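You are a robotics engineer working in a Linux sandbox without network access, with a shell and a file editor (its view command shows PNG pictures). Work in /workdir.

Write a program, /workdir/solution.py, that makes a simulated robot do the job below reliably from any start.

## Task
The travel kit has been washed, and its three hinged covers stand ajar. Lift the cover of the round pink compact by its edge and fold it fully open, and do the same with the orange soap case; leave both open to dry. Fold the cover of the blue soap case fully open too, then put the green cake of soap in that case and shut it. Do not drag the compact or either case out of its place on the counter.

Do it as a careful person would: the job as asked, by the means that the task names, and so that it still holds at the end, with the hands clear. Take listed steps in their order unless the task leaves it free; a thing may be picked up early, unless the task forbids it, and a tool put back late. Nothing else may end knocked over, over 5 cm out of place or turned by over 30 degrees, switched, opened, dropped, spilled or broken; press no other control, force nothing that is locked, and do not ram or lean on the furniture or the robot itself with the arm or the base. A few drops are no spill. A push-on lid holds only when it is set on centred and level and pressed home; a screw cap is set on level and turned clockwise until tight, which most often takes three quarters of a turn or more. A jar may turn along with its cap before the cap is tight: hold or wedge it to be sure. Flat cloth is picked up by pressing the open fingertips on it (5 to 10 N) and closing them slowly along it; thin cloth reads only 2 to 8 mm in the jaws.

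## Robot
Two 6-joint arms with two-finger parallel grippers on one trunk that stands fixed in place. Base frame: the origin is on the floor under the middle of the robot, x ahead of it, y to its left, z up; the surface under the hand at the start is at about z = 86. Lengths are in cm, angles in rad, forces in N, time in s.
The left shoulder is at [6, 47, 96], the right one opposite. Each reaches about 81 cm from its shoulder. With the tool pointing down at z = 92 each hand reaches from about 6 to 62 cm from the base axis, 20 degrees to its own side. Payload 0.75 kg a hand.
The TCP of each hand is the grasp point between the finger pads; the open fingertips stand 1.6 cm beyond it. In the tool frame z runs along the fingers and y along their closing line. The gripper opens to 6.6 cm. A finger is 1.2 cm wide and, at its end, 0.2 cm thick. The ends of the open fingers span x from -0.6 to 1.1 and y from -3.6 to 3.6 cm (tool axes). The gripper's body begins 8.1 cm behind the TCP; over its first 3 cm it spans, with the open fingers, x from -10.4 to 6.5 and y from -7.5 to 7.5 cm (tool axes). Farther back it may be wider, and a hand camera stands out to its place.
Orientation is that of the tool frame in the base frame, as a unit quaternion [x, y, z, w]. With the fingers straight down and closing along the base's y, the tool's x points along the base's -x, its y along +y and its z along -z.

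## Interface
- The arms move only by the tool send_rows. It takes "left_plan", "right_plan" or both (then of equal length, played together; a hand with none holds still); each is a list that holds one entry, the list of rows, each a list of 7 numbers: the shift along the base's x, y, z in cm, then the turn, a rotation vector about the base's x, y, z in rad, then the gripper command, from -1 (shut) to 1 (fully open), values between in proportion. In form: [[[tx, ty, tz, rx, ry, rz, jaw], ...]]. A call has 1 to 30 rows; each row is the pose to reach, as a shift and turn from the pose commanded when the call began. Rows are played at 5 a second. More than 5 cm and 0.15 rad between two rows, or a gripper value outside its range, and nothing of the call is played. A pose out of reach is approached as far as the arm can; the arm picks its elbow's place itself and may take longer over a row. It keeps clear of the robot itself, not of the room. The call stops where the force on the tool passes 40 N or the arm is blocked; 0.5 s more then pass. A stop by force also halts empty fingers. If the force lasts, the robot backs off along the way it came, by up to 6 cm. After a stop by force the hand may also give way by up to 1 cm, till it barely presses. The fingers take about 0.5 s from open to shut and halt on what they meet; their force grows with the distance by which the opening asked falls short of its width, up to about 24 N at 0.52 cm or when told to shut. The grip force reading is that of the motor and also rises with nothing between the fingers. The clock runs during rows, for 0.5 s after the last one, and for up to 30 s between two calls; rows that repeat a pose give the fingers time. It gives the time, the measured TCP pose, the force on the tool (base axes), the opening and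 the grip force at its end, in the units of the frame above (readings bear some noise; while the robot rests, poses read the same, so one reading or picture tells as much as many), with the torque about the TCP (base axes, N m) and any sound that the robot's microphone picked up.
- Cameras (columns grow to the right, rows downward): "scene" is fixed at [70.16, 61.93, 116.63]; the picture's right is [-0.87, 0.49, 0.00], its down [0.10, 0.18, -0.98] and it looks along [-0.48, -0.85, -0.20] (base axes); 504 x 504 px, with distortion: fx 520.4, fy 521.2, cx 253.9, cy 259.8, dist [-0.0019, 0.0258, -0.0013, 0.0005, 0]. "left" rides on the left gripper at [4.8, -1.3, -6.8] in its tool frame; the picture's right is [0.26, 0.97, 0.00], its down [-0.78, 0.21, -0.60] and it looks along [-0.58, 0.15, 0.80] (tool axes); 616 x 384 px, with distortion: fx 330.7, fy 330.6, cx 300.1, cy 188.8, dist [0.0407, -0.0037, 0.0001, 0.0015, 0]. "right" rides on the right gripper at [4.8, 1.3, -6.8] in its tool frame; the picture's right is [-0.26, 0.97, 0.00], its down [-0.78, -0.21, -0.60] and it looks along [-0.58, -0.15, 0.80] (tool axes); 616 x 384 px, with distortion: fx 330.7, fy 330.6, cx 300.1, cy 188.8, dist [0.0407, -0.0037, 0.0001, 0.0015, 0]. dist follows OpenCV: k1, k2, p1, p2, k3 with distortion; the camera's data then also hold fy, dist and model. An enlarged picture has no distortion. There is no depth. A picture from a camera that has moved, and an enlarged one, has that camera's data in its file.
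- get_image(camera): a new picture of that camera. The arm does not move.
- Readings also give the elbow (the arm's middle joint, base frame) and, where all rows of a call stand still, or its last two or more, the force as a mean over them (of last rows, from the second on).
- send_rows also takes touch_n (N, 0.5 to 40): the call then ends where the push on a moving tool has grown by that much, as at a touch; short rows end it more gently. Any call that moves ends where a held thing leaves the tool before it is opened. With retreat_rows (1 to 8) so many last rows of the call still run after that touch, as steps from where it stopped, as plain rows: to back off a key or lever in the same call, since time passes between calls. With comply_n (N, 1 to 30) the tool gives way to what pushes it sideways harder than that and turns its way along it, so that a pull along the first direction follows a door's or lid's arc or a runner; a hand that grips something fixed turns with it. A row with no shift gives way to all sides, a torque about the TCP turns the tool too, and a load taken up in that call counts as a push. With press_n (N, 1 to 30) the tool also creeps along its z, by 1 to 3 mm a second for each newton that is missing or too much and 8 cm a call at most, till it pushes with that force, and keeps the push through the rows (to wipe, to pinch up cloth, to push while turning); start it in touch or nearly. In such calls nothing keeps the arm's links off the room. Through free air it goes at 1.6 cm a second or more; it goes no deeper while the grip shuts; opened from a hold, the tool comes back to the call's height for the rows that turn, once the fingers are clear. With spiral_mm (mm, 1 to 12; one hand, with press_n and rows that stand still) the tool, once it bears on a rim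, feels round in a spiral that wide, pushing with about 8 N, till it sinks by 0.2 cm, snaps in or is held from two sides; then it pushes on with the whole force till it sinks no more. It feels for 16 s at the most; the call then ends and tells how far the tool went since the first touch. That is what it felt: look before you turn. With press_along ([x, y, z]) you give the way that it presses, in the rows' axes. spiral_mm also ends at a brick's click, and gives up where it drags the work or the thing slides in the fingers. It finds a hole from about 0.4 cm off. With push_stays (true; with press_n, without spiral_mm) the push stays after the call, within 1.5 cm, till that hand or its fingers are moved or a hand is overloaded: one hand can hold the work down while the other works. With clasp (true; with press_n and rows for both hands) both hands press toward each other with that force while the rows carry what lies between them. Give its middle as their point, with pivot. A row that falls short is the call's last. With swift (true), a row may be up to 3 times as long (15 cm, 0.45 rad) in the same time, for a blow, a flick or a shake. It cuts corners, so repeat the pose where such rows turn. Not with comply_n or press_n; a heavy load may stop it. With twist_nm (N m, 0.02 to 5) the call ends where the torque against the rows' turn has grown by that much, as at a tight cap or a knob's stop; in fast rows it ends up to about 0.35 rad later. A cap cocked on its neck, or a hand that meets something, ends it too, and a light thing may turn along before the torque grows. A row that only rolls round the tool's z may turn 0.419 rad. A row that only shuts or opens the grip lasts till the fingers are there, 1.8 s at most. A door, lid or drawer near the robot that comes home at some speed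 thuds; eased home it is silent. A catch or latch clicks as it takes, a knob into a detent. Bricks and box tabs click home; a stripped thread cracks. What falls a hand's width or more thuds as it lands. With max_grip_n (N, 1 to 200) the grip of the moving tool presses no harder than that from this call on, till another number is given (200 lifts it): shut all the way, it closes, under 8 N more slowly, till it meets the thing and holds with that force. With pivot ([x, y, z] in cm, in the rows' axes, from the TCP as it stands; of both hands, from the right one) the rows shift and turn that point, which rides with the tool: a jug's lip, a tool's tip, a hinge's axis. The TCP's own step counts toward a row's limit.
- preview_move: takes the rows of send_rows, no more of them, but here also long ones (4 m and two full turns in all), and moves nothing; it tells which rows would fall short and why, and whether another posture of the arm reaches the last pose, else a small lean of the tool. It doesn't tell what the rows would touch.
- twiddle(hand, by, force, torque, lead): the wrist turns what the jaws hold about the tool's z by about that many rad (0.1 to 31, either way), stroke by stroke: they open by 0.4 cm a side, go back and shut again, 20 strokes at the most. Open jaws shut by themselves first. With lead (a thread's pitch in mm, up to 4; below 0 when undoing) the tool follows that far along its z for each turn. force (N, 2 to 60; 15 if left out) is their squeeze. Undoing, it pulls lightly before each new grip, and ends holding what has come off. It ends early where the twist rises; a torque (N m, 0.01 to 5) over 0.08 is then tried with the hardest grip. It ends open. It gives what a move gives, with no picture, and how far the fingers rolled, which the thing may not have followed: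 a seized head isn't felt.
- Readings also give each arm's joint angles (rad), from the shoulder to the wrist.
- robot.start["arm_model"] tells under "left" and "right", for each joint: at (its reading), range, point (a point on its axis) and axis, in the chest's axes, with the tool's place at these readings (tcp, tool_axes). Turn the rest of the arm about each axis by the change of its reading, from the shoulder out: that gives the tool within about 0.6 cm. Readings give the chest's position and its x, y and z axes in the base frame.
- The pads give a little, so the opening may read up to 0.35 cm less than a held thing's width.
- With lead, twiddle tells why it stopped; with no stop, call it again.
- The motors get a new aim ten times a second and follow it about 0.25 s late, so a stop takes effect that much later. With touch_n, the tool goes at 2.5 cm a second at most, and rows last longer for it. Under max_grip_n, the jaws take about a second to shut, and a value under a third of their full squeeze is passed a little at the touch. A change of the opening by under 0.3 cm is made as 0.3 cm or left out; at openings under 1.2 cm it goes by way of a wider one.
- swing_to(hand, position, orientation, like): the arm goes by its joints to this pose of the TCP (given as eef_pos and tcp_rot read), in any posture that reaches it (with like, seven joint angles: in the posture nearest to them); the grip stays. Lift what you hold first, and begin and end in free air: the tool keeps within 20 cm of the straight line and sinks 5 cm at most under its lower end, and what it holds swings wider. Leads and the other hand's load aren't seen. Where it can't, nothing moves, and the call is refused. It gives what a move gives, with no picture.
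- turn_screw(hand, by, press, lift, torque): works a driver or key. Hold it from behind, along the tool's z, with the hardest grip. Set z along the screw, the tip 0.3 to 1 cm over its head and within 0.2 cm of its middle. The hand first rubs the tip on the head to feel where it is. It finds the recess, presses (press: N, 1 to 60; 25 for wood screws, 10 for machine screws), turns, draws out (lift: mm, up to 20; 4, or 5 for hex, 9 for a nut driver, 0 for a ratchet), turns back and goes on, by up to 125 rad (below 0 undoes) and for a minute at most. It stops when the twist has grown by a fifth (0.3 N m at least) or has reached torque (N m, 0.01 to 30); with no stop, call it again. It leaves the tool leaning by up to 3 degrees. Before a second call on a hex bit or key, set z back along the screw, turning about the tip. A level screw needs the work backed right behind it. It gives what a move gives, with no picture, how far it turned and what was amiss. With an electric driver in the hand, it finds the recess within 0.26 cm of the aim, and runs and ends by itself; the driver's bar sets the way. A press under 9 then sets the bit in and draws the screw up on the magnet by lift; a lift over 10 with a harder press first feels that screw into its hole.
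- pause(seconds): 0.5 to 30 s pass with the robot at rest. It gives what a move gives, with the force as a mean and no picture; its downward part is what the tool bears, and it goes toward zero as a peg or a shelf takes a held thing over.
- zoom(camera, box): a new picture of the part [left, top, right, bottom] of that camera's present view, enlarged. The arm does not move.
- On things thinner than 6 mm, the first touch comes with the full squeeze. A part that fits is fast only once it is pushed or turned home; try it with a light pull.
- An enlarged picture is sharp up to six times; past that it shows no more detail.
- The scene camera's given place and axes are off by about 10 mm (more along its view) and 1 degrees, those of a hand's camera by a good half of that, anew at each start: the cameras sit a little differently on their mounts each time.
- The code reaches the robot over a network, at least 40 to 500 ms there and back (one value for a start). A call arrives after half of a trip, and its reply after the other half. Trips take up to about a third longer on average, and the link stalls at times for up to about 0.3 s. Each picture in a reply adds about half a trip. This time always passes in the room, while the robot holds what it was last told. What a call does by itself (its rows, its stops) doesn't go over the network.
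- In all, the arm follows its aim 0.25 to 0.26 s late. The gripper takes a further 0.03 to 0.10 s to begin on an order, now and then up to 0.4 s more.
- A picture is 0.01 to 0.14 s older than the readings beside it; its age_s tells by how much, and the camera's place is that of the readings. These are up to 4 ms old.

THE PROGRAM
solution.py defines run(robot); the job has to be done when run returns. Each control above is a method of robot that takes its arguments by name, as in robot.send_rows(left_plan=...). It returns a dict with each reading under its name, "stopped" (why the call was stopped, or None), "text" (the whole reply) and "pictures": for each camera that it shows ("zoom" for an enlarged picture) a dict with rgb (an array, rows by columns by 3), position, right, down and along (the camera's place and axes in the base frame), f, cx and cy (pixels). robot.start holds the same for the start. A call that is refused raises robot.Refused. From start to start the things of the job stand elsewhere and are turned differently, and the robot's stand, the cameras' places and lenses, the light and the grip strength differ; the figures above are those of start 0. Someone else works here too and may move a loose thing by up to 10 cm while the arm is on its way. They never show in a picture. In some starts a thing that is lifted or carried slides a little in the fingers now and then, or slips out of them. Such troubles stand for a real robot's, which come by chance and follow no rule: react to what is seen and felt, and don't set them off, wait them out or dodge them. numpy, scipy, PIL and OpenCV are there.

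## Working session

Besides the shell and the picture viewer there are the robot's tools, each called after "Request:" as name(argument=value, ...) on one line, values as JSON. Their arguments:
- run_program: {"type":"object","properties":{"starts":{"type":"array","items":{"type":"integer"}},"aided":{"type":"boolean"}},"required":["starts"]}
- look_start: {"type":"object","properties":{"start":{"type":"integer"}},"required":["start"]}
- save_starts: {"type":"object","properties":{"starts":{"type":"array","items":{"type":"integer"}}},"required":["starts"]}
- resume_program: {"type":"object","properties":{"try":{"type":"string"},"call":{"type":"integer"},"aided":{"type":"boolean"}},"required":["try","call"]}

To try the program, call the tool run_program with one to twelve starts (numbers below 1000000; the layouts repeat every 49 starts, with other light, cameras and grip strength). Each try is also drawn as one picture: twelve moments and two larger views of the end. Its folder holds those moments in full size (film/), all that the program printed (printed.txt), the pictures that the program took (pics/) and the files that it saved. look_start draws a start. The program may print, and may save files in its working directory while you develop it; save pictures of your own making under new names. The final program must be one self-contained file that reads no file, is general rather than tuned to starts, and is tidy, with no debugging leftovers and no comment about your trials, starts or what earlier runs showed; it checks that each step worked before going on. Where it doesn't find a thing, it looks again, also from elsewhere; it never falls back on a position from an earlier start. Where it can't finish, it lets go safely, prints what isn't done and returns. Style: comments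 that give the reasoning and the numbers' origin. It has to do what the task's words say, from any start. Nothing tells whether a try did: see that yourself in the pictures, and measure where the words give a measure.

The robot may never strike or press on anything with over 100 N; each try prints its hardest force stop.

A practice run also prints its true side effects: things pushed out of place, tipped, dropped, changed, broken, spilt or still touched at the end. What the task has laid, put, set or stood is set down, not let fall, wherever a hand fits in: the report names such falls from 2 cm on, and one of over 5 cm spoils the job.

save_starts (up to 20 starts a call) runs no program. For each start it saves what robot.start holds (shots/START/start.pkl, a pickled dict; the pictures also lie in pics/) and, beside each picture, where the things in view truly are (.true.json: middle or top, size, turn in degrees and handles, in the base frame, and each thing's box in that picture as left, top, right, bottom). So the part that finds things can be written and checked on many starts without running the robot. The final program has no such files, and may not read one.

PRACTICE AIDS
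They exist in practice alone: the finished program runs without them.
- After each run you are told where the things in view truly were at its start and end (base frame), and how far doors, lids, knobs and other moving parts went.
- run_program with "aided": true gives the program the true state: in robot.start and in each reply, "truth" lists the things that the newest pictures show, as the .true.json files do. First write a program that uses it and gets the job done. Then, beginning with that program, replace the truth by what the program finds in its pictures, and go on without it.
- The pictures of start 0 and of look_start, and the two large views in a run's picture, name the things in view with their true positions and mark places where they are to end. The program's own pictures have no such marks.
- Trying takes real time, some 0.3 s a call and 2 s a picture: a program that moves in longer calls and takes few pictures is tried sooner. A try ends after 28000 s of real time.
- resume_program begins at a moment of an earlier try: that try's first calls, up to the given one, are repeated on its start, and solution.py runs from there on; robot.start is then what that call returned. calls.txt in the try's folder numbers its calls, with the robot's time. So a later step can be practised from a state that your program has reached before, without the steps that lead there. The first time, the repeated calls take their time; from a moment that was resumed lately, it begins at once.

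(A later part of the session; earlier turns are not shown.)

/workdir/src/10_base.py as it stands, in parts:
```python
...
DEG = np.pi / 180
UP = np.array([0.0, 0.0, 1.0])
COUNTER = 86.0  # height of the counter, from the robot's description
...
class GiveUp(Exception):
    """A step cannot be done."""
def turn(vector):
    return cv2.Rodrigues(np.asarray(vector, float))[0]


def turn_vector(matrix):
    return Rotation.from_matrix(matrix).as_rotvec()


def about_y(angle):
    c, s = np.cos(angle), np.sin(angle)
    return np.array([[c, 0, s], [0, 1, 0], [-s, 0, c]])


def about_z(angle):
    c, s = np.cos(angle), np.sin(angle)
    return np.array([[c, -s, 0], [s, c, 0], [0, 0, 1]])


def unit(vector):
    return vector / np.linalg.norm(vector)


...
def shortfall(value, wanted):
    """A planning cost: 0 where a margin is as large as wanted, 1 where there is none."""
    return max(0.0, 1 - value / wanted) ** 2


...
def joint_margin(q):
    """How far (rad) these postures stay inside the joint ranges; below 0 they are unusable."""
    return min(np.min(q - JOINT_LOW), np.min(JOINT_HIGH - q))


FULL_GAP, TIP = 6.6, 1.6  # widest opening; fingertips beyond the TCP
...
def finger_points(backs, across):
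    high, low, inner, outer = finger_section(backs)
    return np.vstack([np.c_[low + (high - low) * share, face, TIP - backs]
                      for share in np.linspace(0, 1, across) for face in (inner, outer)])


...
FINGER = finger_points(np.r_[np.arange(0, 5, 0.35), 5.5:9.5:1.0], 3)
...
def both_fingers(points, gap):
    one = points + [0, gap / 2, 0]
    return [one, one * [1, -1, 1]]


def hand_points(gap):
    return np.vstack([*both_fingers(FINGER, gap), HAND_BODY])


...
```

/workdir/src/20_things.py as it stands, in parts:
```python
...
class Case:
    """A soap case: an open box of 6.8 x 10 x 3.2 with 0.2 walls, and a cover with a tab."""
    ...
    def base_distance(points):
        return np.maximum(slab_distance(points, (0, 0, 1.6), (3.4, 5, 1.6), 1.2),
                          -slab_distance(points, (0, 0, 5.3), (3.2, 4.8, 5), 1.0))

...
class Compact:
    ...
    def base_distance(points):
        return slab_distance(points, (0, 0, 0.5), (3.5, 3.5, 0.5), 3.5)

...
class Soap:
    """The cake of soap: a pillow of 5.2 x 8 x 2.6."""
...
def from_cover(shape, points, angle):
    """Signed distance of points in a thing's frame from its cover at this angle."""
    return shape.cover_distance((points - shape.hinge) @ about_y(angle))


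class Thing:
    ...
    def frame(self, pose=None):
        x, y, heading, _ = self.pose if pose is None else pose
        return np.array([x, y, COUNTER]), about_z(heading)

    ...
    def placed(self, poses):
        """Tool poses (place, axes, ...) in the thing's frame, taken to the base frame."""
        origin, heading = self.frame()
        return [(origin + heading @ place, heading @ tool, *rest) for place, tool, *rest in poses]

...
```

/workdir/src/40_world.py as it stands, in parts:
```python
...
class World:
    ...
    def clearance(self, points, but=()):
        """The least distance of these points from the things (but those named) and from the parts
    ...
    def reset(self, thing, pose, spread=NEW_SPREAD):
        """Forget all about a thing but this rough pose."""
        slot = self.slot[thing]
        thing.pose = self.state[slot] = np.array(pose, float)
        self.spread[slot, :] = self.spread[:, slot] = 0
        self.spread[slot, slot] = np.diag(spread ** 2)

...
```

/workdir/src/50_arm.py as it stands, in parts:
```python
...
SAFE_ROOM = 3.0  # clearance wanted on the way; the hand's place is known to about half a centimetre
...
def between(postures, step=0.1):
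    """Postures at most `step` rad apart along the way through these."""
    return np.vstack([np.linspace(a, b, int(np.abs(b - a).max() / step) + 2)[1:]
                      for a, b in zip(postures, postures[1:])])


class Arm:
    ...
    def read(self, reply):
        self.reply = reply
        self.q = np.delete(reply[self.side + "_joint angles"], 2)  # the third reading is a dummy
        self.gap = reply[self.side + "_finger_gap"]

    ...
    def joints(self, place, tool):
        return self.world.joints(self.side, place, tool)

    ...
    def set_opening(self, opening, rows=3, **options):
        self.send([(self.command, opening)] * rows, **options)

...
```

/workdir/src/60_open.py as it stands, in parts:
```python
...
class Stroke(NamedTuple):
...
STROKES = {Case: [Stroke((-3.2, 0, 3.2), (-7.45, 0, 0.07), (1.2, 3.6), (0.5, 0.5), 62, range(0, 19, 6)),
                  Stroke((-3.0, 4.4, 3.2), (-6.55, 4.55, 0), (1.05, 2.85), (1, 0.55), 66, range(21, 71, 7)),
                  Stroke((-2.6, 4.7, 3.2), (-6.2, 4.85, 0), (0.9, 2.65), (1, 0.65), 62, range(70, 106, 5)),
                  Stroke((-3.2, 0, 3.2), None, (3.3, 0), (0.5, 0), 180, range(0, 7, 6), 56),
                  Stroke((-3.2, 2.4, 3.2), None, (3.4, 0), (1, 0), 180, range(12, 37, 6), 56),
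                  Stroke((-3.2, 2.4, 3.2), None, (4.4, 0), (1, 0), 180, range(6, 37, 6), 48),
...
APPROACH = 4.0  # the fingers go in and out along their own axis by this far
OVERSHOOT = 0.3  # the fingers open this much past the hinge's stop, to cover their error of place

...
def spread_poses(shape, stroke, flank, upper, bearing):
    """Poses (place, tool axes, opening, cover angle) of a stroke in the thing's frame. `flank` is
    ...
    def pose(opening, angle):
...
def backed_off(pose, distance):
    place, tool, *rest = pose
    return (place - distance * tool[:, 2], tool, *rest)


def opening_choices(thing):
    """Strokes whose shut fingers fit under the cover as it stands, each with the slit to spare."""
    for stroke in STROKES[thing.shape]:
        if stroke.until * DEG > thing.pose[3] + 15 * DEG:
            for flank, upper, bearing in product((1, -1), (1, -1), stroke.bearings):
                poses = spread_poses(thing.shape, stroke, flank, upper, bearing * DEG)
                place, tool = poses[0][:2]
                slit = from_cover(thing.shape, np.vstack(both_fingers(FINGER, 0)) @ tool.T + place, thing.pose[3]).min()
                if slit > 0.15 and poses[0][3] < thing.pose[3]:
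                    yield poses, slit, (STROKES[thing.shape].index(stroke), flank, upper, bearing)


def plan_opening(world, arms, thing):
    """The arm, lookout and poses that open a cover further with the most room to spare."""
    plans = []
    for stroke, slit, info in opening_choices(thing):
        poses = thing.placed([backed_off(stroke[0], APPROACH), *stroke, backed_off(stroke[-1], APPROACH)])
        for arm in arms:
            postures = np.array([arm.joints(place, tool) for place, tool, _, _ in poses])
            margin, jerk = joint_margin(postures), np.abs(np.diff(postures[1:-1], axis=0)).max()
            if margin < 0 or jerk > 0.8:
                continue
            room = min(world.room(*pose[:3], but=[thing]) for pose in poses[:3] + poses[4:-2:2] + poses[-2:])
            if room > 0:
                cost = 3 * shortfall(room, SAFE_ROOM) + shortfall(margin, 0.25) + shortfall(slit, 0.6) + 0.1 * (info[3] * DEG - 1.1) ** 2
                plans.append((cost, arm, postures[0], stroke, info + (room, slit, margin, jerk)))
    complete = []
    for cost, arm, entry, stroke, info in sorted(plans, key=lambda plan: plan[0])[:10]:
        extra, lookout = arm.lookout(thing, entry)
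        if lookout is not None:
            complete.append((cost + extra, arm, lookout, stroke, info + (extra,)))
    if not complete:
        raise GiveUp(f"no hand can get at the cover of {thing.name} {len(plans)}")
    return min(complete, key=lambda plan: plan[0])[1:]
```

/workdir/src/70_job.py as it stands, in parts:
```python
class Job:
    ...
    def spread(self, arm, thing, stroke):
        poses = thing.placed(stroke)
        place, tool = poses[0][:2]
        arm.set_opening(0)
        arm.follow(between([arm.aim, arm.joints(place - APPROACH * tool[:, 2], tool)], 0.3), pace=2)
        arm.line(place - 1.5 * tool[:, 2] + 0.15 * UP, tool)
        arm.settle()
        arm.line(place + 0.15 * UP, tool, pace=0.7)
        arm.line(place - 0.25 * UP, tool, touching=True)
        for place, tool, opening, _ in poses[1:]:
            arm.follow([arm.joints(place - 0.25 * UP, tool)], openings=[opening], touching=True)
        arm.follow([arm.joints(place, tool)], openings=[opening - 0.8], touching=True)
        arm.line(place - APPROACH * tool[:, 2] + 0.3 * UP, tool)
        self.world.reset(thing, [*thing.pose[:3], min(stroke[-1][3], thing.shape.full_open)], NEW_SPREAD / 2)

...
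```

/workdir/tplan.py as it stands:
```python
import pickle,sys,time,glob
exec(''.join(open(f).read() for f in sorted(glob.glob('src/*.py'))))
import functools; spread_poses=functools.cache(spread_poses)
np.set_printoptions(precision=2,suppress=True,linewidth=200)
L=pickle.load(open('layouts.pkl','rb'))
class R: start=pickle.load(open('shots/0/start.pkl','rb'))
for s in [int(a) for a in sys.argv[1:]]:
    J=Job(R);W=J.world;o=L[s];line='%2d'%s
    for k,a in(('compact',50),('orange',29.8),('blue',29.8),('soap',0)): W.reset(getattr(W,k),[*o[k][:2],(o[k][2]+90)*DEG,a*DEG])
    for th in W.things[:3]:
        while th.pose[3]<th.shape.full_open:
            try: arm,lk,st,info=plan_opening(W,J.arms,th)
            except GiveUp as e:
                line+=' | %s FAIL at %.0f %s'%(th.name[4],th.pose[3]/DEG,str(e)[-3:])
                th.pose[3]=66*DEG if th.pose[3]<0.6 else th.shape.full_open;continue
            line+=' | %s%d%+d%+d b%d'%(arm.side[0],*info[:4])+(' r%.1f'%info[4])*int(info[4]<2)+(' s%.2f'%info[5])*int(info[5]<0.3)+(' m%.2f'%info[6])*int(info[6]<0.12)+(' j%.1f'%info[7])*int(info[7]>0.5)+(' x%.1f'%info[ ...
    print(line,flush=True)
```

View /workdir/runs/012_start0/film.png

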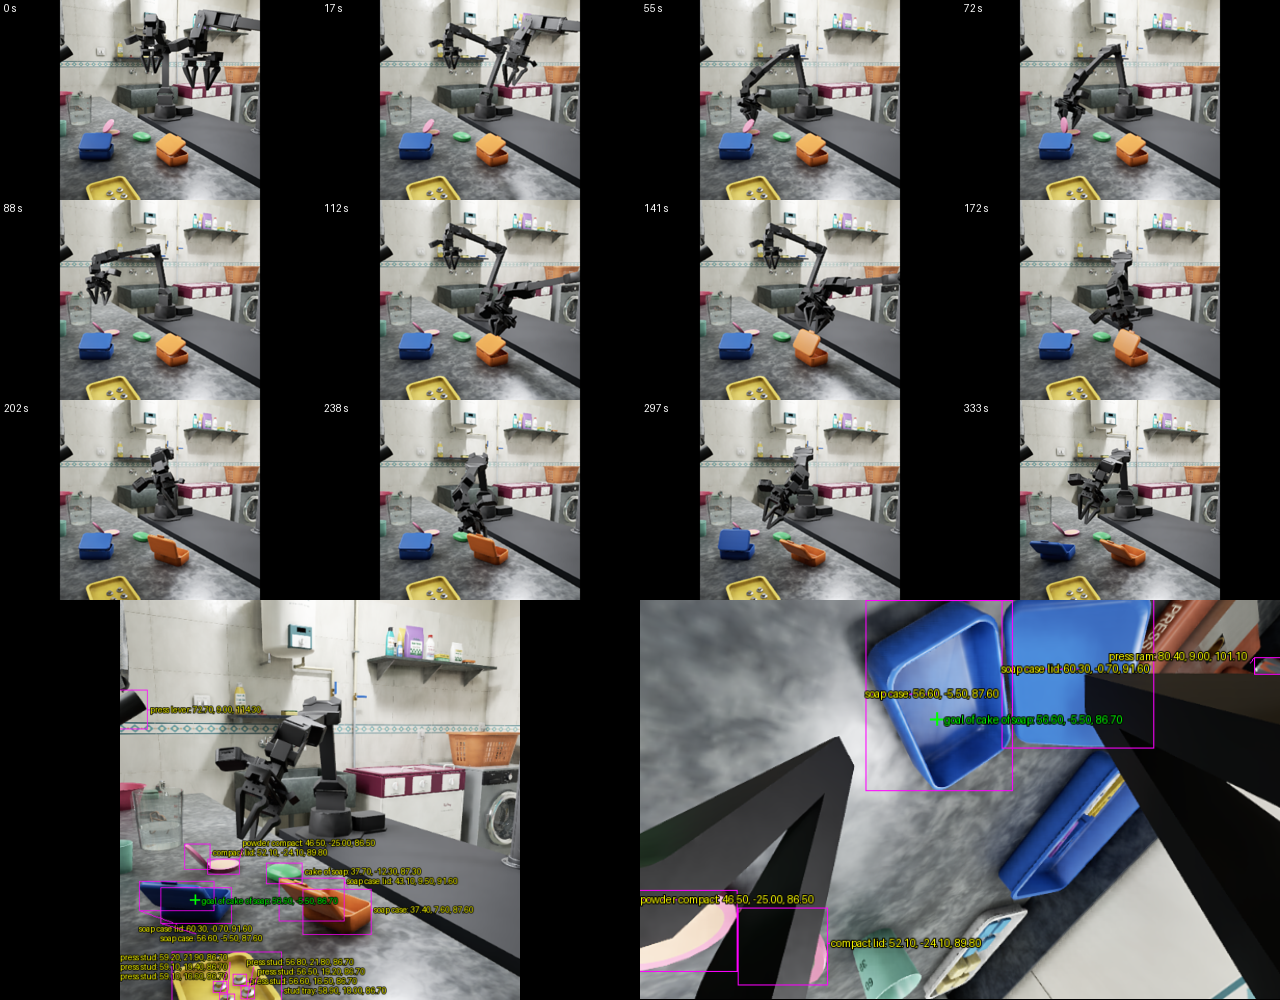

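```bash
cd /workdir
python3 - <<'E'
s=open('/workdir/src/60_open.py').read()
old=s[s.index("def opening_choices"):s.index("def plan_opening")]
new='''def opening_choices(thing):
    """Strokes that fit under the cover as it stands, each from its widest opening that leaves a
    good slit (or else from shut), with that slit and its cost: a stroke off the middle turns the base."""
    def slit(place, tool, opening, angle):
        fingers = np.vstack(both_fingers(FINGER, opening)) @ tool.T + place
        return from_cover(thing.shape, fingers, thing.pose[3]).min() if angle < thing.pose[3] else 0.0

    for stroke in STROKES[thing.shape]:
        if stroke.until * DEG > thing.pose[3] + 15 * DEG:
            for flank, upper, bearing in product((1, -1), (1, -1), stroke.bearings):
                poses = spread_poses(thing.shape, stroke, flank, upper, bearing * DEG)
                while len(poses) > 3 and slit(*poses[1]) > 0.45:
                    poses = poses[1:]
                if slit(*poses[0]) > 0.15:
                    yield poses, shortfall(slit(*poses[0]), 0.6) + 0.06 * stroke.held[1], (STROKES[thing.shape].index(stroke), flank, upper, bearing, slit(*poses[0]))


'''
s=s.replace(old,new)
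s=s.replace("for stroke, slit, info in opening_choices(thing):","for stroke, own_cost, info in opening_choices(thing):")
s=s.replace("cost = 3 * shortfall(room, SAFE_ROOM) + shortfall(margin, 0.25) + shortfall(slit, 0.6) + 0.1 * (info[3] * DEG - 1.1) ** 2","cost = own_cost + 3 * shortfall(room, SAFE_ROOM) + shortfall(margin, 0.25) + 0.2 * jerk")
s=s.replace("info + (room, slit, margin, jerk)","info + (room, margin, jerk)")
s=s.replace("OVERSHOOT = 0.3","PRELOAD = 0.7  # the hand is told to go this far into the rim: about 5 N with its soft joints\nOVERSHOOT = 0.3")
open('/workdir/src/60_open.py','w').write(s)
s=open('/workdir/src/70_job.py').read()
s=s.replace("""        place, tool = poses[0][:2]
        arm.set_opening(0)""","""        place, tool, opening, _ = poses[0]
        arm.set_opening(opening)""")
s=s.replace("0.25 * UP","PRELOAD * UP")
open('/workdir/src/70_job.py','w').write(s)
s=open('/workdir/tplan.py').read()
s=s.replace("import functools; spread_poses=functools.cache(spread_poses)\n","")
s=s.replace("(' r%.1f'%info[4])*int(info[4]<2)+(' s%.2f'%info[5])*int(info[5]<0.3)","(' r%.1f'%info[5])*int(info[5]<2)+(' s%.2f'%info[4])*int(info[4]<0.25)")
open('/workdir/tplan.py','w').write(s)
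E
cat > src/62_soap.py <<'E'


# ---------------------------------------------------------------- moving the soap
# The soap is gripped across its width. The hand may pitch freely about the closing line, which
# lets it reach far; what it pitches or rolls between taking and leaving the soap tilts the soap.

GRIP_HEIGHT = 1.4  # fingertips just over the soap's middle, so that it hangs low in the case
RELEASE_GAP = 5.65  # the soap's 5.2 and a little
CARRY_HEIGHT = 4.3  # of the soap's underside: over the rim, but low in case it slips out
FINGERTIPS = np.array([0.2, 0, TIP])


def across(flip, pitch, roll=0.0):
    """Tool axes in a thing's frame with the fingers downward and closing across it."""
    return about_y(roll) @ about_z(flip * np.pi / 2) @ about_y(np.pi - pitch)


def soap_grip(flip, pitch):
    """The TCP's pose in the soap's frame."""
    tool = across(flip, pitch)
    return GRIP_HEIGHT * UP - tool @ FINGERTIPS, tool


def held_soap(grip):
    """The soap's corner points in the tool frame."""
    return (Soap.base - grip[0]) @ grip[1]


def soap_release(soap, tool):
    """The lowest place of the TCP in the case's frame at which neither the held soap nor the
    opened fingers touch the case; and the height of the soap's middle there."""
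    soap = soap @ tool.T
    fingers = np.vstack(both_fingers(finger_points(np.arange(0, 5, 0.15), 3), RELEASE_GAP)) @ tool.T
    middle = (soap.min(0) + soap.max(0)) / 2
    for height in np.arange(1.6, 5, 0.1):
        for aside in (0, 0.15, -0.15, 0.3, -0.3, 0.45, -0.45):
            place = np.array([aside, 0, height]) - middle
            if Case.base_distance(fingers + place).min() > 0 and Case.base_distance(soap + place).min() > 0.1:
                return place, height
    return place, height


def raised(place, tool, soap, height):
    """This pose lifted till the held soap's underside is at that height over the counter."""
    return place + (COUNTER + height - (soap @ tool.T + place)[:, 2].min()) * UP, tool


def carry_route(arm, start, goal, soap):
    """Postures that carry the soap between two poses, round the open covers or else over them."""
    world = arm.world
    swing = turn_vector(goal[1] @ start[1].T)
    along = np.r_[unit((goal[0] - start[0])[:2]), 0]
    aside = np.cross(UP, along)
    detours = [[]] + [[start[0] + side * aside, goal[0] + side * aside + past * along]
                      for side in (4, -4, 8, -8, 12, -12) for past in (0, -5)]
    routes = []
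    for detour in detours + [[start[0] + 7 * UP, goal[0] + 7 * UP]]:
        places = np.vstack([start[0], between([start[0], *detour, goal[0]], 2.0)])
        tools = [turn(share * swing) @ start[1] for share in np.linspace(0, 1, len(places))]
        postures = np.array([arm.joints(*pose) for pose in zip(places, tools)])
        if joint_margin(postures) > -0.05 and np.abs(np.diff(postures, axis=0)).max() < 0.8:
            points = np.vstack([soap, hand_points(RELEASE_GAP)])
            rooms = [world.clearance(points @ tool.T + place, but=[world.soap]) for place, tool in zip(places, tools)]
            routes.append((min(rooms) - min(rooms[0], rooms[-1], 1.0), postures))
            if routes[-1][0] > -0.25:
                break
    return max(routes, key=lambda route: route[0], default=(-np.inf, None))


def hand_cost(arm, place, tool, opening, but):
    """The cost of a pose and of the one it is approached from; infinite where either is unusable."""
    poses = [(place, tool), backed_off((place, tool), APPROACH)]
    margin = joint_margin(np.array([arm.joints(*pose) for pose in poses]))
    room = min(arm.world.room(*pose, opening, but) for pose in poses) if margin > 0 else 0
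    return 3 * shortfall(room, SAFE_ROOM) + shortfall(margin, 0.25) if room > 0 else np.inf


def leaving_choices(arm, grip):
    """Ways to leave the soap in the case from this grip: cost and TCP pose, the cheapest first."""
    world, soap = arm.world, held_soap(grip)
    pitch = np.arcsin(np.clip(-grip[1][2, 0], -1, 1))
    choices = []
    for flip, tilt, roll in product((1, -1), (0, 10, -10, 20, -20), (0, 8, -8, 16, -16, 24, -24, 32, -32)):
        tool = across(flip, pitch + tilt * DEG, roll * DEG)
        (rough, _), = world.blue.placed([(2.8 * UP - tool @ FINGERTIPS, tool)])
        cost = hand_cost(arm, rough, world.blue.frame()[1] @ tool, RELEASE_GAP, [world.soap, world.blue])
        choices.append((cost + (tilt / 30) ** 2 + (roll / 20) ** 2, tool, (flip, tilt, roll)))
    return sorted((choice for choice in choices if choice[0] < np.inf), key=lambda choice: choice[0])


def plan_soap(world, arms):
    """The arm, lookout and grip from which the soap is best put into the case."""
    plans = []
    for arm, flip, pitch in product(arms, (1, -1), np.arange(-48, 49, 8) * DEG):
        grip = soap_grip(flip, pitch)
        (place, tool), = world.soap.placed([grip])
        cost = hand_cost(arm, place, tool, FULL_GAP, [world.soap]) + 0.3 * pitch ** 2
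        if cost < np.inf:
            for more, leaving, info in leaving_choices(arm, grip)[:3]:
                plans.append((cost + more, arm, grip, leaving, (flip, pitch / DEG, *info, cost, more)))
    for cost, arm, grip, leaving, info in sorted(plans, key=lambda plan: plan[0]):
        soap = held_soap(grip)
        place, height = soap_release(soap, leaving)
        start, = world.soap.placed([grip])
        goal, = world.blue.placed([(place, leaving)])
        room, _ = carry_route(arm, raised(*start, soap, CARRY_HEIGHT), raised(*goal, soap, CARRY_HEIGHT), soap)
        lookout = arm.lookout(world.soap, arm.joints(*backed_off(start, APPROACH)))[1]
        if room > -0.5 and lookout is not None:
            return arm, lookout, grip, leaving, info + (height, room, len(_), np.ptp([arm.pose(q)[0][2] for q in _]))
    raise GiveUp("no hand can take the soap to the blue case")
E
cat > tsoap.py <<'E'
import pickle,sys,time,glob
exec(''.join(open(f).read() for f in sorted(glob.glob('src/*.py'))))
np.set_printoptions(precision=2,suppress=True,linewidth=200)
L=pickle.load(open('layouts.pkl','rb'))
class R: start=pickle.load(open('shots/0/start.pkl','rb'))
for s in [int(a) for a in sys.argv[1:]]:
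    J=Job(R);W=J.world;o=L[s];t=time.time()
    for k,a in(('compact',125),('orange',130),('blue',130),('soap',0)): W.reset(getattr(W,k),[*o[k][:2],(o[k][2]+90)*DEG,a*DEG])
    try:
        arm,lk,grip,lv,info=plan_soap(W,J.arms);print(s,arm.side[0],'flip%+d p%.0f | flip%+d t%d r%d | c %.2f %.2f h%.1f room%.1f n%d dz%.0f'%info,'%.0fs'%(time.time()-t),flush=True)
    except GiveUp as e: print(s,'FAIL',flush=True)
E
(python3 tsoap.py $(seq 0 24) > v/a.txt &  python3 tsoap.py $(seq 25 48) > v/b.txt; wait); cat v/a.txt v/b.txt
```

```text
0 r flip-1 p-16 | flip+1 t0 r-16 | c 0.02 0.66 h3.3 room0.1 n11 dz0 3s
1 r flip-1 p40 | flip+1 t0 r0 | c 0.15 0.06 h3.2 room-0.2 n10 dz0 1s
2 l flip+1 p32 | flip+1 t0 r0 | c 0.09 0.00 h3.1 room0.1 n22 dz0 3s
3 r flip+1 p32 | flip-1 t0 r0 | c 0.09 0.00 h3.1 room0.1 n14 dz0 3s
4 r flip+1 p0 | flip+1 t0 r0 | c 0.00 0.00 h2.6 room0.1 n12 dz0 4s
5 l flip+1 p16 | flip-1 t0 r0 | c 0.02 0.00 h2.8 room0.1 n12 dz0 2s
6 r flip-1 p-32 | flip-1 t-10 r0 | c 0.12 0.18 h3.2 room0.1 n11 dz0 1s
7 FAIL
8 l flip-1 p-8 | flip+1 t0 r8 | c 0.01 0.16 h2.8 room0.1 n10 dz0 2s
9 r flip-1 p-32 | flip-1 t-10 r8 | c 0.09 1.77 h3.4 room0.0 n11 dz0 5s
10 r flip+1 p40 | flip+1 t0 r-8 | c 0.15 1.19 h3.3 room0.0 n11 dz0 2s
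11 r flip+1 p40 | flip+1 t10 r0 | c 0.15 0.28 h3.3 room0.0 n11 dz0 3s
12 l flip+1 p24 | flip-1 t0 r0 | c 0.05 0.00 h3.0 room0.1 n9 dz0 2s
13 r flip+1 p32 | flip+1 t0 r0 | c 0.09 0.00 h3.1 room0.1 n13 dz0 2s
14 r flip-1 p-16 | flip+1 t0 r0 | c 0.06 0.00 h2.9 room-0.0 n22 dz0 4s
15 l flip+1 p24 | flip+1 t0 r0 | c 0.05 0.00 h3.0 room-0.4 n21 dz7 3s
16 r flip+1 p8 | flip+1 t0 r0 | c 0.01 0.00 h2.7 room0.1 n9 dz0 3s
17 r flip+1 p-48 | flip+1 t10 r0 | c 3.16 0.11 h3.1 room-0.0 n7 dz1 0s
18 l flip+1 p24 | flip+1 t0 r0 | c 0.05 0.00 h3.0 room0.1 n20 dz0 2s
19 l flip-1 p8 | flip-1 t0 r0 | c 0.01 0.00 h2.7 room0.1 n14 dz0 2s
20 l flip-1 p48 | flip+1 t0 r0 | c 0.31 0.00 h3.3 room-0.2 n14 dz0 1s
21 l flip+1 p24 | flip+1 t-10 r-8 | c 0.05 0.43 h2.9 room0.1 n19 dz8 3s
22 l flip-1 p32 | flip+1 t0 r0 | c 0.25 0.00 h3.1 room0.1 n20 dz0 2s
23 l flip-1 p8 | flip-1 t0 r0 | c 0.01 0.00 h2.7 room0.1 n12 dz0 3s
24 l flip+1 p16 | flip+1 t0 r0 | c 0.02 0.00 h2.8 room0.1 n16 dz0 3s
25 l flip+1 p32 | flip+1 t0 r0 | c 0.09 0.00 h3.1 room0.1 n14 dz0 1s
26 r flip-1 p40 | flip+1 t0 r32 | c 0.15 2.78 h4.6 room0.0 n16 dz0 1s
27 l flip+1 p0 | flip-1 t0 r0 | c 0.00 0.00 h2.6 room0.1 n9 dz0 4s
28 r flip+1 p48 | flip-1 t0 r8 | c 1.93 0.62 h3.4 room0.1 n17 dz7 1s
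29 r flip+1 p0 | flip-1 t0 r-32 | c 0.00 2.57 h4.1 room0.0 n9 dz0 1s
30 l flip-1 p24 | flip-1 t10 r-8 | c 0.24 0.31 h3.1 room-0.1 n8 dz0 3s
31 l flip-1 p8 | flip-1 t0 r0 | c 0.01 0.00 h2.7 room0.1 n11 dz0 2s
32 l flip-1 p16 | flip+1 t0 r8 | c 0.02 0.30 h2.9 room0.1 n24 dz0 4s
33 r flip-1 p24 | flip-1 t0 r8 | c 0.05 0.18 h3.0 room-0.1 n22 dz7 6s
34 l flip-1 p8 | flip-1 t0 r0 | c 0.01 0.00 h2.7 room0.1 n12 dz0 2s
35 r flip+1 p0 | flip+1 t0 r0 | c 0.00 0.00 h2.6 room0.1 n7 dz0 3s
36 r flip+1 p16 | flip+1 t0 r0 | c 0.02 0.00 h2.8 room0.0 n13 dz0 2s
37 r flip+1 p8 | flip-1 t0 r0 | c 0.01 0.00 h2.7 room0.1 n12 dz0 3s
38 r flip-1 p16 | flip-1 t0 r0 | c 0.02 0.00 h2.8 room-0.2 n21 dz0 3s
39 r flip-1 p0 | flip+1 t0 r0 | c 0.00 0.00 h2.6 room0.1 n19 dz7 3s
40 r flip+1 p40 | flip-1 t0 r0 | c 0.17 0.00 h3.2 room0.1 n12 dz0 1s
41 r flip+1 p8 | flip-1 t0 r0 | c 0.01 0.00 h2.7 room0.1 n14 dz0 3s
42 r flip-1 p-32 | flip-1 t0 r0 | c 0.09 0.00 h3.1 room-0.2 n9 dz0 1s
43 l flip-1 p8 | flip-1 t0 r8 | c 0.05 0.16 h2.8 room0.1 n19 dz7 5s
44 r flip+1 p16 | flip+1 t0 r0 | c 0.02 0.00 h2.8 room0.1 n11 dz0 3s
45 r flip+1 p16 | flip+1 t0 r-16 | c 0.02 0.67 h3.3 room0.1 n13 dz0 2s
46 l flip-1 p-8 | flip+1 t0 r0 | c 0.01 0.00 h2.7 room0.1 n12 dz0 3s
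47 l flip+1 p32 | flip+1 t-10 r8 | c 0.09 0.27 h3.0 room0.1 n18 dz1 1s
48 r flip+1 p40 | flip-1 t20 r8 | c 0.16 2.64 h3.8 room0.0 n14 dz0 3s
```

```bash
cd /workdir; cat top.py | head -50; python3 - <<'E'
import pickle,numpy as np
L=pickle.load(open('layouts.pkl','rb'))
for s in (7,9,10,17,26,28,29,48,0,45):
    o=L[s];print(s,{k:np.round(v,1).tolist() for k,v in o.items()})
    for n,sh in(('l',(6,47)),('r',(6,-47))):
        d=np.array(o['blue'][:2])-sh;e=np.array(o['soap'][:2])-sh
        print('   ',n,'blue d %.0f rel %.0f'%(np.hypot(*d),(o['blue'][2]+90-np.degrees(np.arctan2(d[1],d[0]))+180)%360-180),'soap d %.0f rel %.0f'%(np.hypot(*e),(o['soap'][2]+90-np.degrees(np.arctan2(e[1],e[0]))+90)%180-90))
E
```

```text
import pickle,sys,glob,json
exec(''.join(open(f).read() for f in sorted(glob.glob('src/*.py'))))
d=sys.argv[1];LOG,V=pickle.load(open(d+'/log.pkl','rb'))
files=[f for f in sorted(glob.glob(d+'/pics/*.png')) if '/000_' not in f]
W=World();W.state=V[-1]['state'];out=[]
for k in map(int,sys.argv[2:]):
    rgb=cv2.imread(files[k])[...,::-1];v=View({**V[k]['pic'],'rgb':rgb},V[k]['side'],6.6);W.set_camera(v)
    xs=np.arange(95,35,-0.15);ys=np.arange(50,-60,-0.15)
    X,Y=np.meshgrid(xs,ys,indexing='ij');P=np.c_[X.ravel(),Y.ravel(),np.full(X.size,86.)]
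    u=v.pixels(P).reshape(*X.shape,2).astype(np.float32)
    im=cv2.remap(np.ascontiguousarray(rgb[...,::-1]),u[...,0],u[...,1],cv2.INTER_LINEAR)
    for x in range(40,95,10): r=int((95-x)/.15);cv2.line(im,(0,r),(im.shape[1],r),(0,255,255),1);cv2.putText(im,str(x),(2,r-2),0,0.45,(0,0,255),1)
    for y in range(-50,50,10): c=int((50-y)/.15);cv2.line(im,(c,0),(c,im.shape[0]),(0,255,255),1);cv2.putText(im,str(y),(c+2,im.shape[0]-4),0,0.45,(0,0,255),1)
    out.append(im);print(k,v.place.round(1))
cv2.imwrite('v/m.png',np.vstack([np.hstack(out[i:i+2]) for i in range(0,len(out),2)]))Traceback (most recent call last):
  File "<stdin>", line 4, in <module>
    return _wrapfunc(a, 'round', decimals=decimals, out=out)
    return _wrapit(obj, method, *args, **kwds)
    conv = _array_converter(obj)
ValueError: setting an array element with a sequence. The requested array has an inhomogeneous shape after 2 dimensions. The detected shape was (3, 4) + inhomogeneous part.
```

```bash
cd /workdir; python3 - <<'E'
import pickle,numpy as np
L=pickle.load(open('layouts.pkl','rb'))
for s in (7,9,10,17,26,28,29,48,0,45):
    o=L[s];print(s,{k:np.round(o[k][:3],1).tolist() for k in('compact','blue','soap')})
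    for n,sh in(('l',(6,47)),('r',(6,-47))):
        d=np.array(o['blue'][:2])-sh;e=np.array(o['soap'][:2])-sh
        print('   ',n,'blue d %.0f rel %.0f'%(np.hypot(*d),(o['blue'][2]+90-np.degrees(np.arctan2(d[1],d[0]))+180)%360-180),'soap d %.0f rel %.0f'%(np.hypot(*e),(o['soap'][2]+90-np.degrees(np.arctan2(e[1],e[0]))+90)%180-90))
print('blue d/rel of nearer arm')
for s in range(49):
    o=L[s];r=[]
    for n,sh in(('l',(6,47)),('r',(6,-47))):
        d=np.array(o['blue'][:2])-sh;r.append((np.hypot(*d),n,(o['blue'][2]+90-np.degrees(np.arctan2(d[1],d[0]))+180)%360-180))
    print(s,' '.join('%.0f%s/%.0f'%x for x in sorted(r)),end=' ; ')
E
```

```text
7 {'compact': [50.0, -14.1, -90.0], 'blue': [57.9, 1.3, -50.0], 'soap': [37.3, -10.5, -131.0]}
    l blue d 69 rel 81 soap d 65 rel 20
    r blue d 71 rel -3 soap d 48 rel 90
9 {'compact': [34.1, -20.0, -90.0], 'blue': [35.5, 6.2, -116.0], 'soap': [24.3, -3.0, -49.0]}
    l blue d 50 rel 28 soap d 53 rel -69
    r blue d 61 rel -87 soap d 48 rel -26
10 {'compact': [51.4, -30.0, -90.0], 'blue': [62.6, -15.5, -112.0], 'soap': [41.7, -23.0, -32.0]}
    l blue d 84 rel 26 soap d 79 rel -59
    r blue d 65 rel -51 soap d 43 rel 24
17 {'compact': [45.0, -9.0, -90.0], 'blue': [41.4, 10.0, 81.0], 'soap': [30.3, 7.3, 89.0]}
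    l blue d 51 rel -143 soap d 47 rel 58
    r blue d 67 rel 113 soap d 59 rel -67
26 {'compact': [48.9, -15.0, -90.0], 'blue': [60.5, 3.1, 172.0], 'soap': [39.9, -10.8, -2.0]}
    l blue d 70 rel -59 soap d 67 rel -32
    r blue d 74 rel -141 soap d 50 rel 41
28 {'compact': [50.0, -15.1, -90.0], 'blue': [54.0, 2.6, 93.0], 'soap': [40.7, 1.0, -115.0]}
    l blue d 65 rel -134 soap d 58 rel 28
    r blue d 69 rel 137 soap d 59 rel -79
29 {'compact': [49.0, -20.0, -90.0], 'blue': [50.6, 4.6, -21.0], 'soap': [36.8, -11.1, -128.0]}
    l blue d 62 rel 113 soap d 66 rel 24
    r blue d 68 rel 20 soap d 47 rel -87
48 {'compact': [51.6, -10.0, -90.0], 'blue': [58.2, 10.1, 69.0], 'soap': [40.9, -6.7, -109.0]}
    l blue d 64 rel -166 soap d 64 rel 38
    r blue d 77 rel 111 soap d 53 rel -68
0 {'compact': [46.3, -25.0, -90.0], 'blue': [56.8, -6.1, -30.0], 'soap': [37.7, -12.3, 107.0]}
    l blue d 73 rel 106 soap d 67 rel 79
    r blue d 65 rel 21 soap d 47 rel -31
45 {'compact': [50.6, -25.0, -90.0], 'blue': [60.5, -10.5, -88.0], 'soap': [37.3, -22.3, -161.0]}
    l blue d 79 rel 49 soap d 76 rel -5
    r blue d 66 rel -32 soap d 40 rel 71
blue d/rel of nearer arm
0 65r/21 73l/106 ; 1 66l/-12 72r/-97 ; 2 64l/-95 83r/-173 ; 3 62l/-173 67r/93 ; 4 51r/56 72l/153 ; 5 61l/46 64r/-51 ; 6 69r/-50 72l/33 ; 7 69l/81 71r/-3 ; 8 61l/160 73r/71 ; 9 50l/28 61r/-87 ; 10 65r/-51 84l/26 ; 11 58l/74 63r/-28 ; 12 65l/100 67r/9 ; 13 65l/-1 68r/-91 ; 14 54r/146 65l/-110 ; 15 60l/-124 80r/153 ; 16 57l/2 58r/-108 ; 17 51l/-143 67r/113 ; 18 63l/-99 80r/179 ; 19 59l/96 68r/1 ; 20 61r/-179 72l/-89 ; 21 59l/-102 73r/168 ; 22 63l/-138 79r/139 ; 23 58l/80 61r/-24 ; 24 58l/-18 64r/-119 ; 25 68l/-75 70r/-161 ; 26 70l/-59 74r/-141 ; 27 48l/123 67r/14 ; 28 65l/-134 69r/137 ; 29 62l/113 68r/20 ; 30 56r/-115 57l/-2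 ; 31 59l/109 73r/19 ; 32 47l/-49 68r/-158 ; 33 64r/125 75l/-151 ; 34 58l/128 79r/43 ; 35 56r/-97 61l/9 ; 36 61r/-121 66l/-27 ; 37 56l/-152 56r/96 ; 38 61l/-153 63r/108 ; 39 53r/138 67l/-119 ; 40 65l/174 70r/86 ; 41 59r/76 65l/174 ; 42 64r/-138 69l/-48 ; 43 58l/-169 76r/103 ; 44 61l/1 63r/-98 ; 45 66r/-32 79l/49 ; 46 59l/128 74r/39 ; 47 62l/-60 73r/-149 ; 48 64l/-166 77r/111 ; 
```

```bash
cd /workdir; cat > src/62_soap.py <<'E'


# ---------------------------------------------------------------- moving the soap
# The soap is gripped across its width. The hand may pitch freely about the closing line, which
# lets it reach far; what it pitches or rolls between taking and leaving the soap tilts the soap.

GRIP_HEIGHT = 1.5  # fingertips just over the soap's middle, so that it hangs low in the case
RELEASE_GAP = 5.55  # the soap's 5.2 and a little
CARRY_HEIGHT = 4.3  # of the soap's underside: over the rim, but low in case it slips out
FINGERTIPS = np.array([0.2, 0, TIP])


class Hold(NamedTuple):
    """A way to have the fingers across the soap, or across the case: tool axes in that frame."""
    cost: float
    pitch: float
    tool: np.ndarray


class Carry(NamedTuple):
    cost: float
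    arm: Arm
    take: np.ndarray
    target: Thing
    leave: np.ndarray


def tips_at(height, tool):
    return height * UP - tool @ FINGERTIPS, tool


def holds(arm, thing):
    """The ways in which an arm can get at the soap or into the case, and back out."""
    world, found = arm.world, []
    height, opening, rolls = (GRIP_HEIGHT, FULL_GAP, [0]) if thing.shape is Soap else (3, RELEASE_GAP, range(-32, 33, 8))
    for flip, pitch, roll in product((90, -90), range(-48, 49, 8), rolls):
        tool = about_y(roll * DEG) @ about_z(flip * DEG) @ about_y(np.pi - pitch * DEG)
        poses = thing.placed([tips_at(height, tool), backed_off(tips_at(height, tool), APPROACH)])
        margin = joint_margin(np.array([arm.joints(*pose) for pose in poses]))
        room = min(world.room(*pose, opening, [world.soap, thing]) for pose in poses) if margin > 0 else 0
        if room > 0:
            # Slanting fingers get less deep into the case, which leaves the soap a longer fall.
            cost = 2 * shortfall(room, 2) + shortfall(margin, 0.25) + (pitch / 90) ** 2 + (roll / 18) ** 2
            found.append(Hold(cost, pitch, tool))
    return found


def carries(arm, takes, target, leaves):
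    """Pairs of holds, the cheapest first. The soap may come down tilted by 16 degrees end to end."""
    return sorted((Carry(take.cost + leave.cost + ((take.pitch - leave.pitch) / 25) ** 2, arm, take.tool, target, leave.tool)
                   for take in takes for leave in leaves if abs(take.pitch - leave.pitch) <= 16),
                  key=lambda carry: carry.cost)


def release_pose(target, soap, tool):
    """The lowest pose in which the held soap (points in the tool frame) can be let go: on the
    counter, or else with neither it nor the opened fingers touching the case."""
    soap = soap @ tool.T
    middle = (soap.min(0) + soap.max(0)) / 2
    if target.shape is Soap:
        return target.placed([(-np.r_[middle[:2], soap[:, 2].min()], tool)])[0]
    fingers = np.vstack(both_fingers(finger_points(np.arange(0, 5, 0.15), 3), RELEASE_GAP)) @ tool.T
    for height, aside in product(np.arange(1.6, 6, 0.1), (0, 0.15, -0.15, 0.3, -0.3)):
        place = np.array([aside, 0, height]) - middle
        if Case.base_distance(fingers + place).min() > 0 and Case.base_distance(soap + place).min() > 0.1:
            break
    return target.placed([(place, tool)])[0]


def raised(place, tool, soap):
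    """This pose lifted till the held soap is at the height for carrying."""
    return place + (COUNTER + CARRY_HEIGHT - (soap @ tool.T + place)[:, 2].min()) * UP, tool


def carry_route(arm, start, goal, soap):
    """Postures that carry the soap between two poses, round the open covers or else over them."""
    swing = turn_vector(goal[1] @ start[1].T)
    along = unit((goal[0] - start[0]) * [1, 1, 0] + 1e-6)
    aside = np.cross(UP, along)
    detours = [[start[0] + side * aside, goal[0] + side * aside + past * along]
               for side in (4, -4, 8, -8, 12, -12) for past in (0, -5)]
    points = np.vstack([soap, hand_points(RELEASE_GAP)])
    for detour in [[], *detours, [start[0] + 7 * UP, goal[0] + 7 * UP]]:
        places = np.vstack([start[0], between([start[0], *detour, goal[0]], 2.0)])
        poses = [(place, turn(k / (len(places) - 1) * swing) @ start[1]) for k, place in enumerate(places)]
        postures = np.array([arm.joints(*pose) for pose in poses])
        if joint_margin(postures) > -0.05 and np.abs(np.diff(postures, axis=0)).max() < 0.8:
            rooms = [arm.world.clearance(points @ tool.T + place, [arm.world.soap]) for place, tool in poses]
            if min(rooms) > min(rooms[0], rooms[-1], 1.0) - 0.3:
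                return postures
    return None


def first_workable(choices):
    """The first of these carries that has a route, with a lookout for measuring the soap."""
    for carry in choices[:12]:
        arm, grip = carry.arm, tips_at(GRIP_HEIGHT, carry.take)
        soap = (Soap.base - grip[0]) @ grip[1]
        start, goal = arm.world.soap.placed([grip])[0], release_pose(carry.target, soap, carry.leave)
        if carry_route(arm, raised(*start, soap), raised(*goal, soap), soap) is not None:
            lookout = arm.lookout(arm.world.soap, arm.joints(*backed_off(start, APPROACH)))[1]
            if lookout is not None:
                return carry, lookout
    return None


def plan_soap(world, arms):
    """A carry of the soap into the blue case; or, if that is awkward, to a spot on the counter from
    which it is easier: nearer the other arm, lying another way or clear of a cover."""
    takes = {arm: holds(arm, world.soap) for arm in arms}
    leaves = {arm: holds(arm, world.blue) for arm in arms}
    direct = first_workable(sorted((c for arm in arms for c in carries(arm, takes[arm], world.blue, leaves[arm])),
                                   key=lambda carry: carry.cost))
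    best = min((hold.cost for arm in arms for hold in leaves[arm]), default=np.inf)
    if direct and direct[0].cost < best + 1.2:
        return direct
    grid = np.array(list(product(np.arange(22, 46, 4), np.arange(-16, 17, 4))))
    for spot in sorted(grid.tolist(), key=lambda spot: np.linalg.norm(spot - world.soap.pose[:2])):
        target = copy(world.soap)
        if world.clearance(Soap.base * [0, 0, 1] + [*spot, COUNTER], [world.soap]) < 7:
            continue
        for heading in np.arange(0, 180, 30) * DEG:
            target.pose = np.r_[spot, heading, 0]
            there = {arm: holds(arm, target) for arm in arms}
            if any(c.cost < best + 0.5 for arm in arms for c in carries(arm, there[arm], world.blue, leaves[arm])[:1]):
                plan = first_workable(sorted((c for arm in arms for c in carries(arm, takes[arm], target, there[arm])),
                                             key=lambda carry: carry.cost))
                if plan:
                    return plan
    if not direct:
        raise GiveUp("no hand can take the soap to the blue case")
    return direct
E
sed -i '1i from copy import copy' src/10_base.py
cat > tsoap.py <<'E'
import pickle,sys,time,glob
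exec(''.join(open(f).read() for f in sorted(glob.glob('src/*.py'))))
np.set_printoptions(precision=2,suppress=True,linewidth=200)
L=pickle.load(open('layouts.pkl','rb'))
class R: start=pickle.load(open('shots/0/start.pkl','rb'))
def pr(t): return 'p%.0f r%.0f'%(np.arcsin(-t[2,0]/np.hypot(t[2,0],t[2,2]))/DEG,np.arcsin(abs(t[2,1]))/DEG)
for s in [int(a) for a in sys.argv[1:]]:
    J=Job(R);W=J.world;o=L[s];t=time.time();line='%d'%s
    for k,a in(('compact',125),('orange',130),('blue',130),('soap',0)): W.reset(getattr(W,k),[*o[k][:2],(o[k][2]+90)*DEG,a*DEG])
    try:
      for _ in range(3):
        c,lk=plan_soap(W,J.arms);g=tips_at(GRIP_HEIGHT,c.take);soap=(Soap.base-g[0])@g[1];p,T=release_pose(c.target,soap,c.leave);z=(soap@T.T+p)[:,2]
        line+=' | %s c%.1f %s > %s h%.1f'%(c.arm.side[0],c.cost,pr(c.take),pr(c.leave),(z.min()+z.max())/2-86)
        if c.target is W.blue: break
        line+=' via %.0f %.0f'%tuple(c.target.pose[:2]);W.reset(W.soap,c.target.pose)
    except GiveUp as e: line+=' FAIL'
    print(line,'%.0fs'%(time.time()-t),flush=True)
E
(python3 tsoap.py $(seq 0 24) > v/a.txt &  python3 tsoap.py $(seq 25 48) > v/b.txt; wait); cat v/a.txt v/b.txt
```

```text
0 | r c0.9 p-16 r0 > p-16 r16 h3.3 0s
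1 | r c0.5 p40 r0 > p40 r0 h3.1 0s
2 | l c0.1 p24 r0 > p24 r0 h2.9 1s
3 | r c0.3 p32 r0 > p32 r0 h3.0 1s
4 | r c0.0 p0 r0 > p0 r0 h2.5 1s
5 | l c0.1 p16 r0 > p16 r0 h2.7 1s
6 | r c0.6 p-32 r0 > p-32 r8 h3.0 0s
7 | r c0.0 p0 r0 > p0 r0 h1.2 via 38 -12 | l c0.3 p32 r0 > p32 r0 h3.0 1s
8 | l c0.2 p-8 r0 > p-8 r8 h2.6 1s
9 | r c1.3 p-40 r0 > p-40 r8 h3.2 1s
10 | r c0.7 p-24 r0 > p-24 r8 h2.9 0s
11 | r c0.4 p-32 r0 > p-32 r0 h3.0 1s
12 | l c0.1 p24 r0 > p24 r0 h2.9 0s
13 | r c0.3 p32 r0 > p32 r0 h3.0 0s
14 | r c0.0 p0 r0 > p0 r0 h2.5 1s
15 | l c0.1 p-24 r0 > p-24 r0 h2.9 2s
16 | r c0.0 p8 r0 > p8 r0 h2.6 1s
17 FAIL 17s
18 | l c0.1 p16 r0 > p16 r0 h2.7 0s
19 | l c0.0 p8 r0 > p8 r0 h2.6 1s
20 | l c0.5 p40 r0 > p40 r0 h3.1 1s
21 | l c0.1 p16 r0 > p16 r0 h2.7 1s
22 | l c0.3 p32 r0 > p32 r0 h3.0 1s
23 | l c0.0 p8 r0 > p8 r0 h2.6 1s
24 | l c0.1 p16 r0 > p16 r0 h2.7 1s
25 | l c0.3 p32 r0 > p32 r0 h3.0 0s
26 | r c0.0 p0 r0 > p0 r0 h1.2 via 38 -12 | l c0.5 p40 r0 > p40 r0 h3.1 1s
27 | l c0.0 p0 r0 > p0 r0 h2.5 1s
28 | r c1.0 p-40 r0 > p-40 r0 h1.2 via 38 0 | r c0.8 p32 r0 > p40 r8 h3.2 3s
29 | r c0.0 p0 r0 > p0 r0 h1.2 via 38 -12 | l c1.2 p32 r0 > p16 r0 h2.7 1s
30 | r c0.2 p0 r0 > p0 r8 h2.5 1s
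31 | l c0.0 p8 r0 > p8 r0 h2.6 0s
32 | l c0.1 p16 r0 > p16 r0 h2.7 1s
33 | r c0.0 p0 r0 > p0 r0 h1.2 via 30 -12 | r c0.3 p-32 r0 > p-32 r0 h3.0 6s
34 | l c0.0 p8 r0 > p8 r0 h2.6 0s
35 | r c0.0 p0 r0 > p0 r0 h2.5 1s
36 | r c0.1 p16 r0 > p16 r0 h2.7 1s
37 | r c0.0 p8 r0 > p8 r0 h2.6 1s
38 | r c0.1 p16 r0 > p16 r0 h2.7 1s
39 | r c0.0 p0 r0 > p0 r0 h2.5 1s
40 | r c0.4 p32 r0 > p32 r0 h3.0 0s
41 | r c0.0 p8 r0 > p8 r0 h2.6 1s
42 | r c0.3 p-32 r0 > p-32 r0 h3.0 0s
43 | l c0.2 p8 r0 > p8 r8 h2.6 3s
44 | r c0.1 p16 r0 > p16 r0 h2.7 1s
45 | r c0.5 p24 r0 > p32 r8 h3.0 0s
46 | l c0.0 p-8 r0 > p-8 r0 h2.6 0s
47 | l c0.3 p32 r0 > p24 r0 h2.8 1s
48 | r c0.0 p0 r0 > p0 r0 h1.2 via 42 -4 | r c0.0 p0 r0 > p0 r0 h1.2 via 42 -4 | r c0.0 p0 r0 > p0 r0 h1.2 via 42 -4 8s
```

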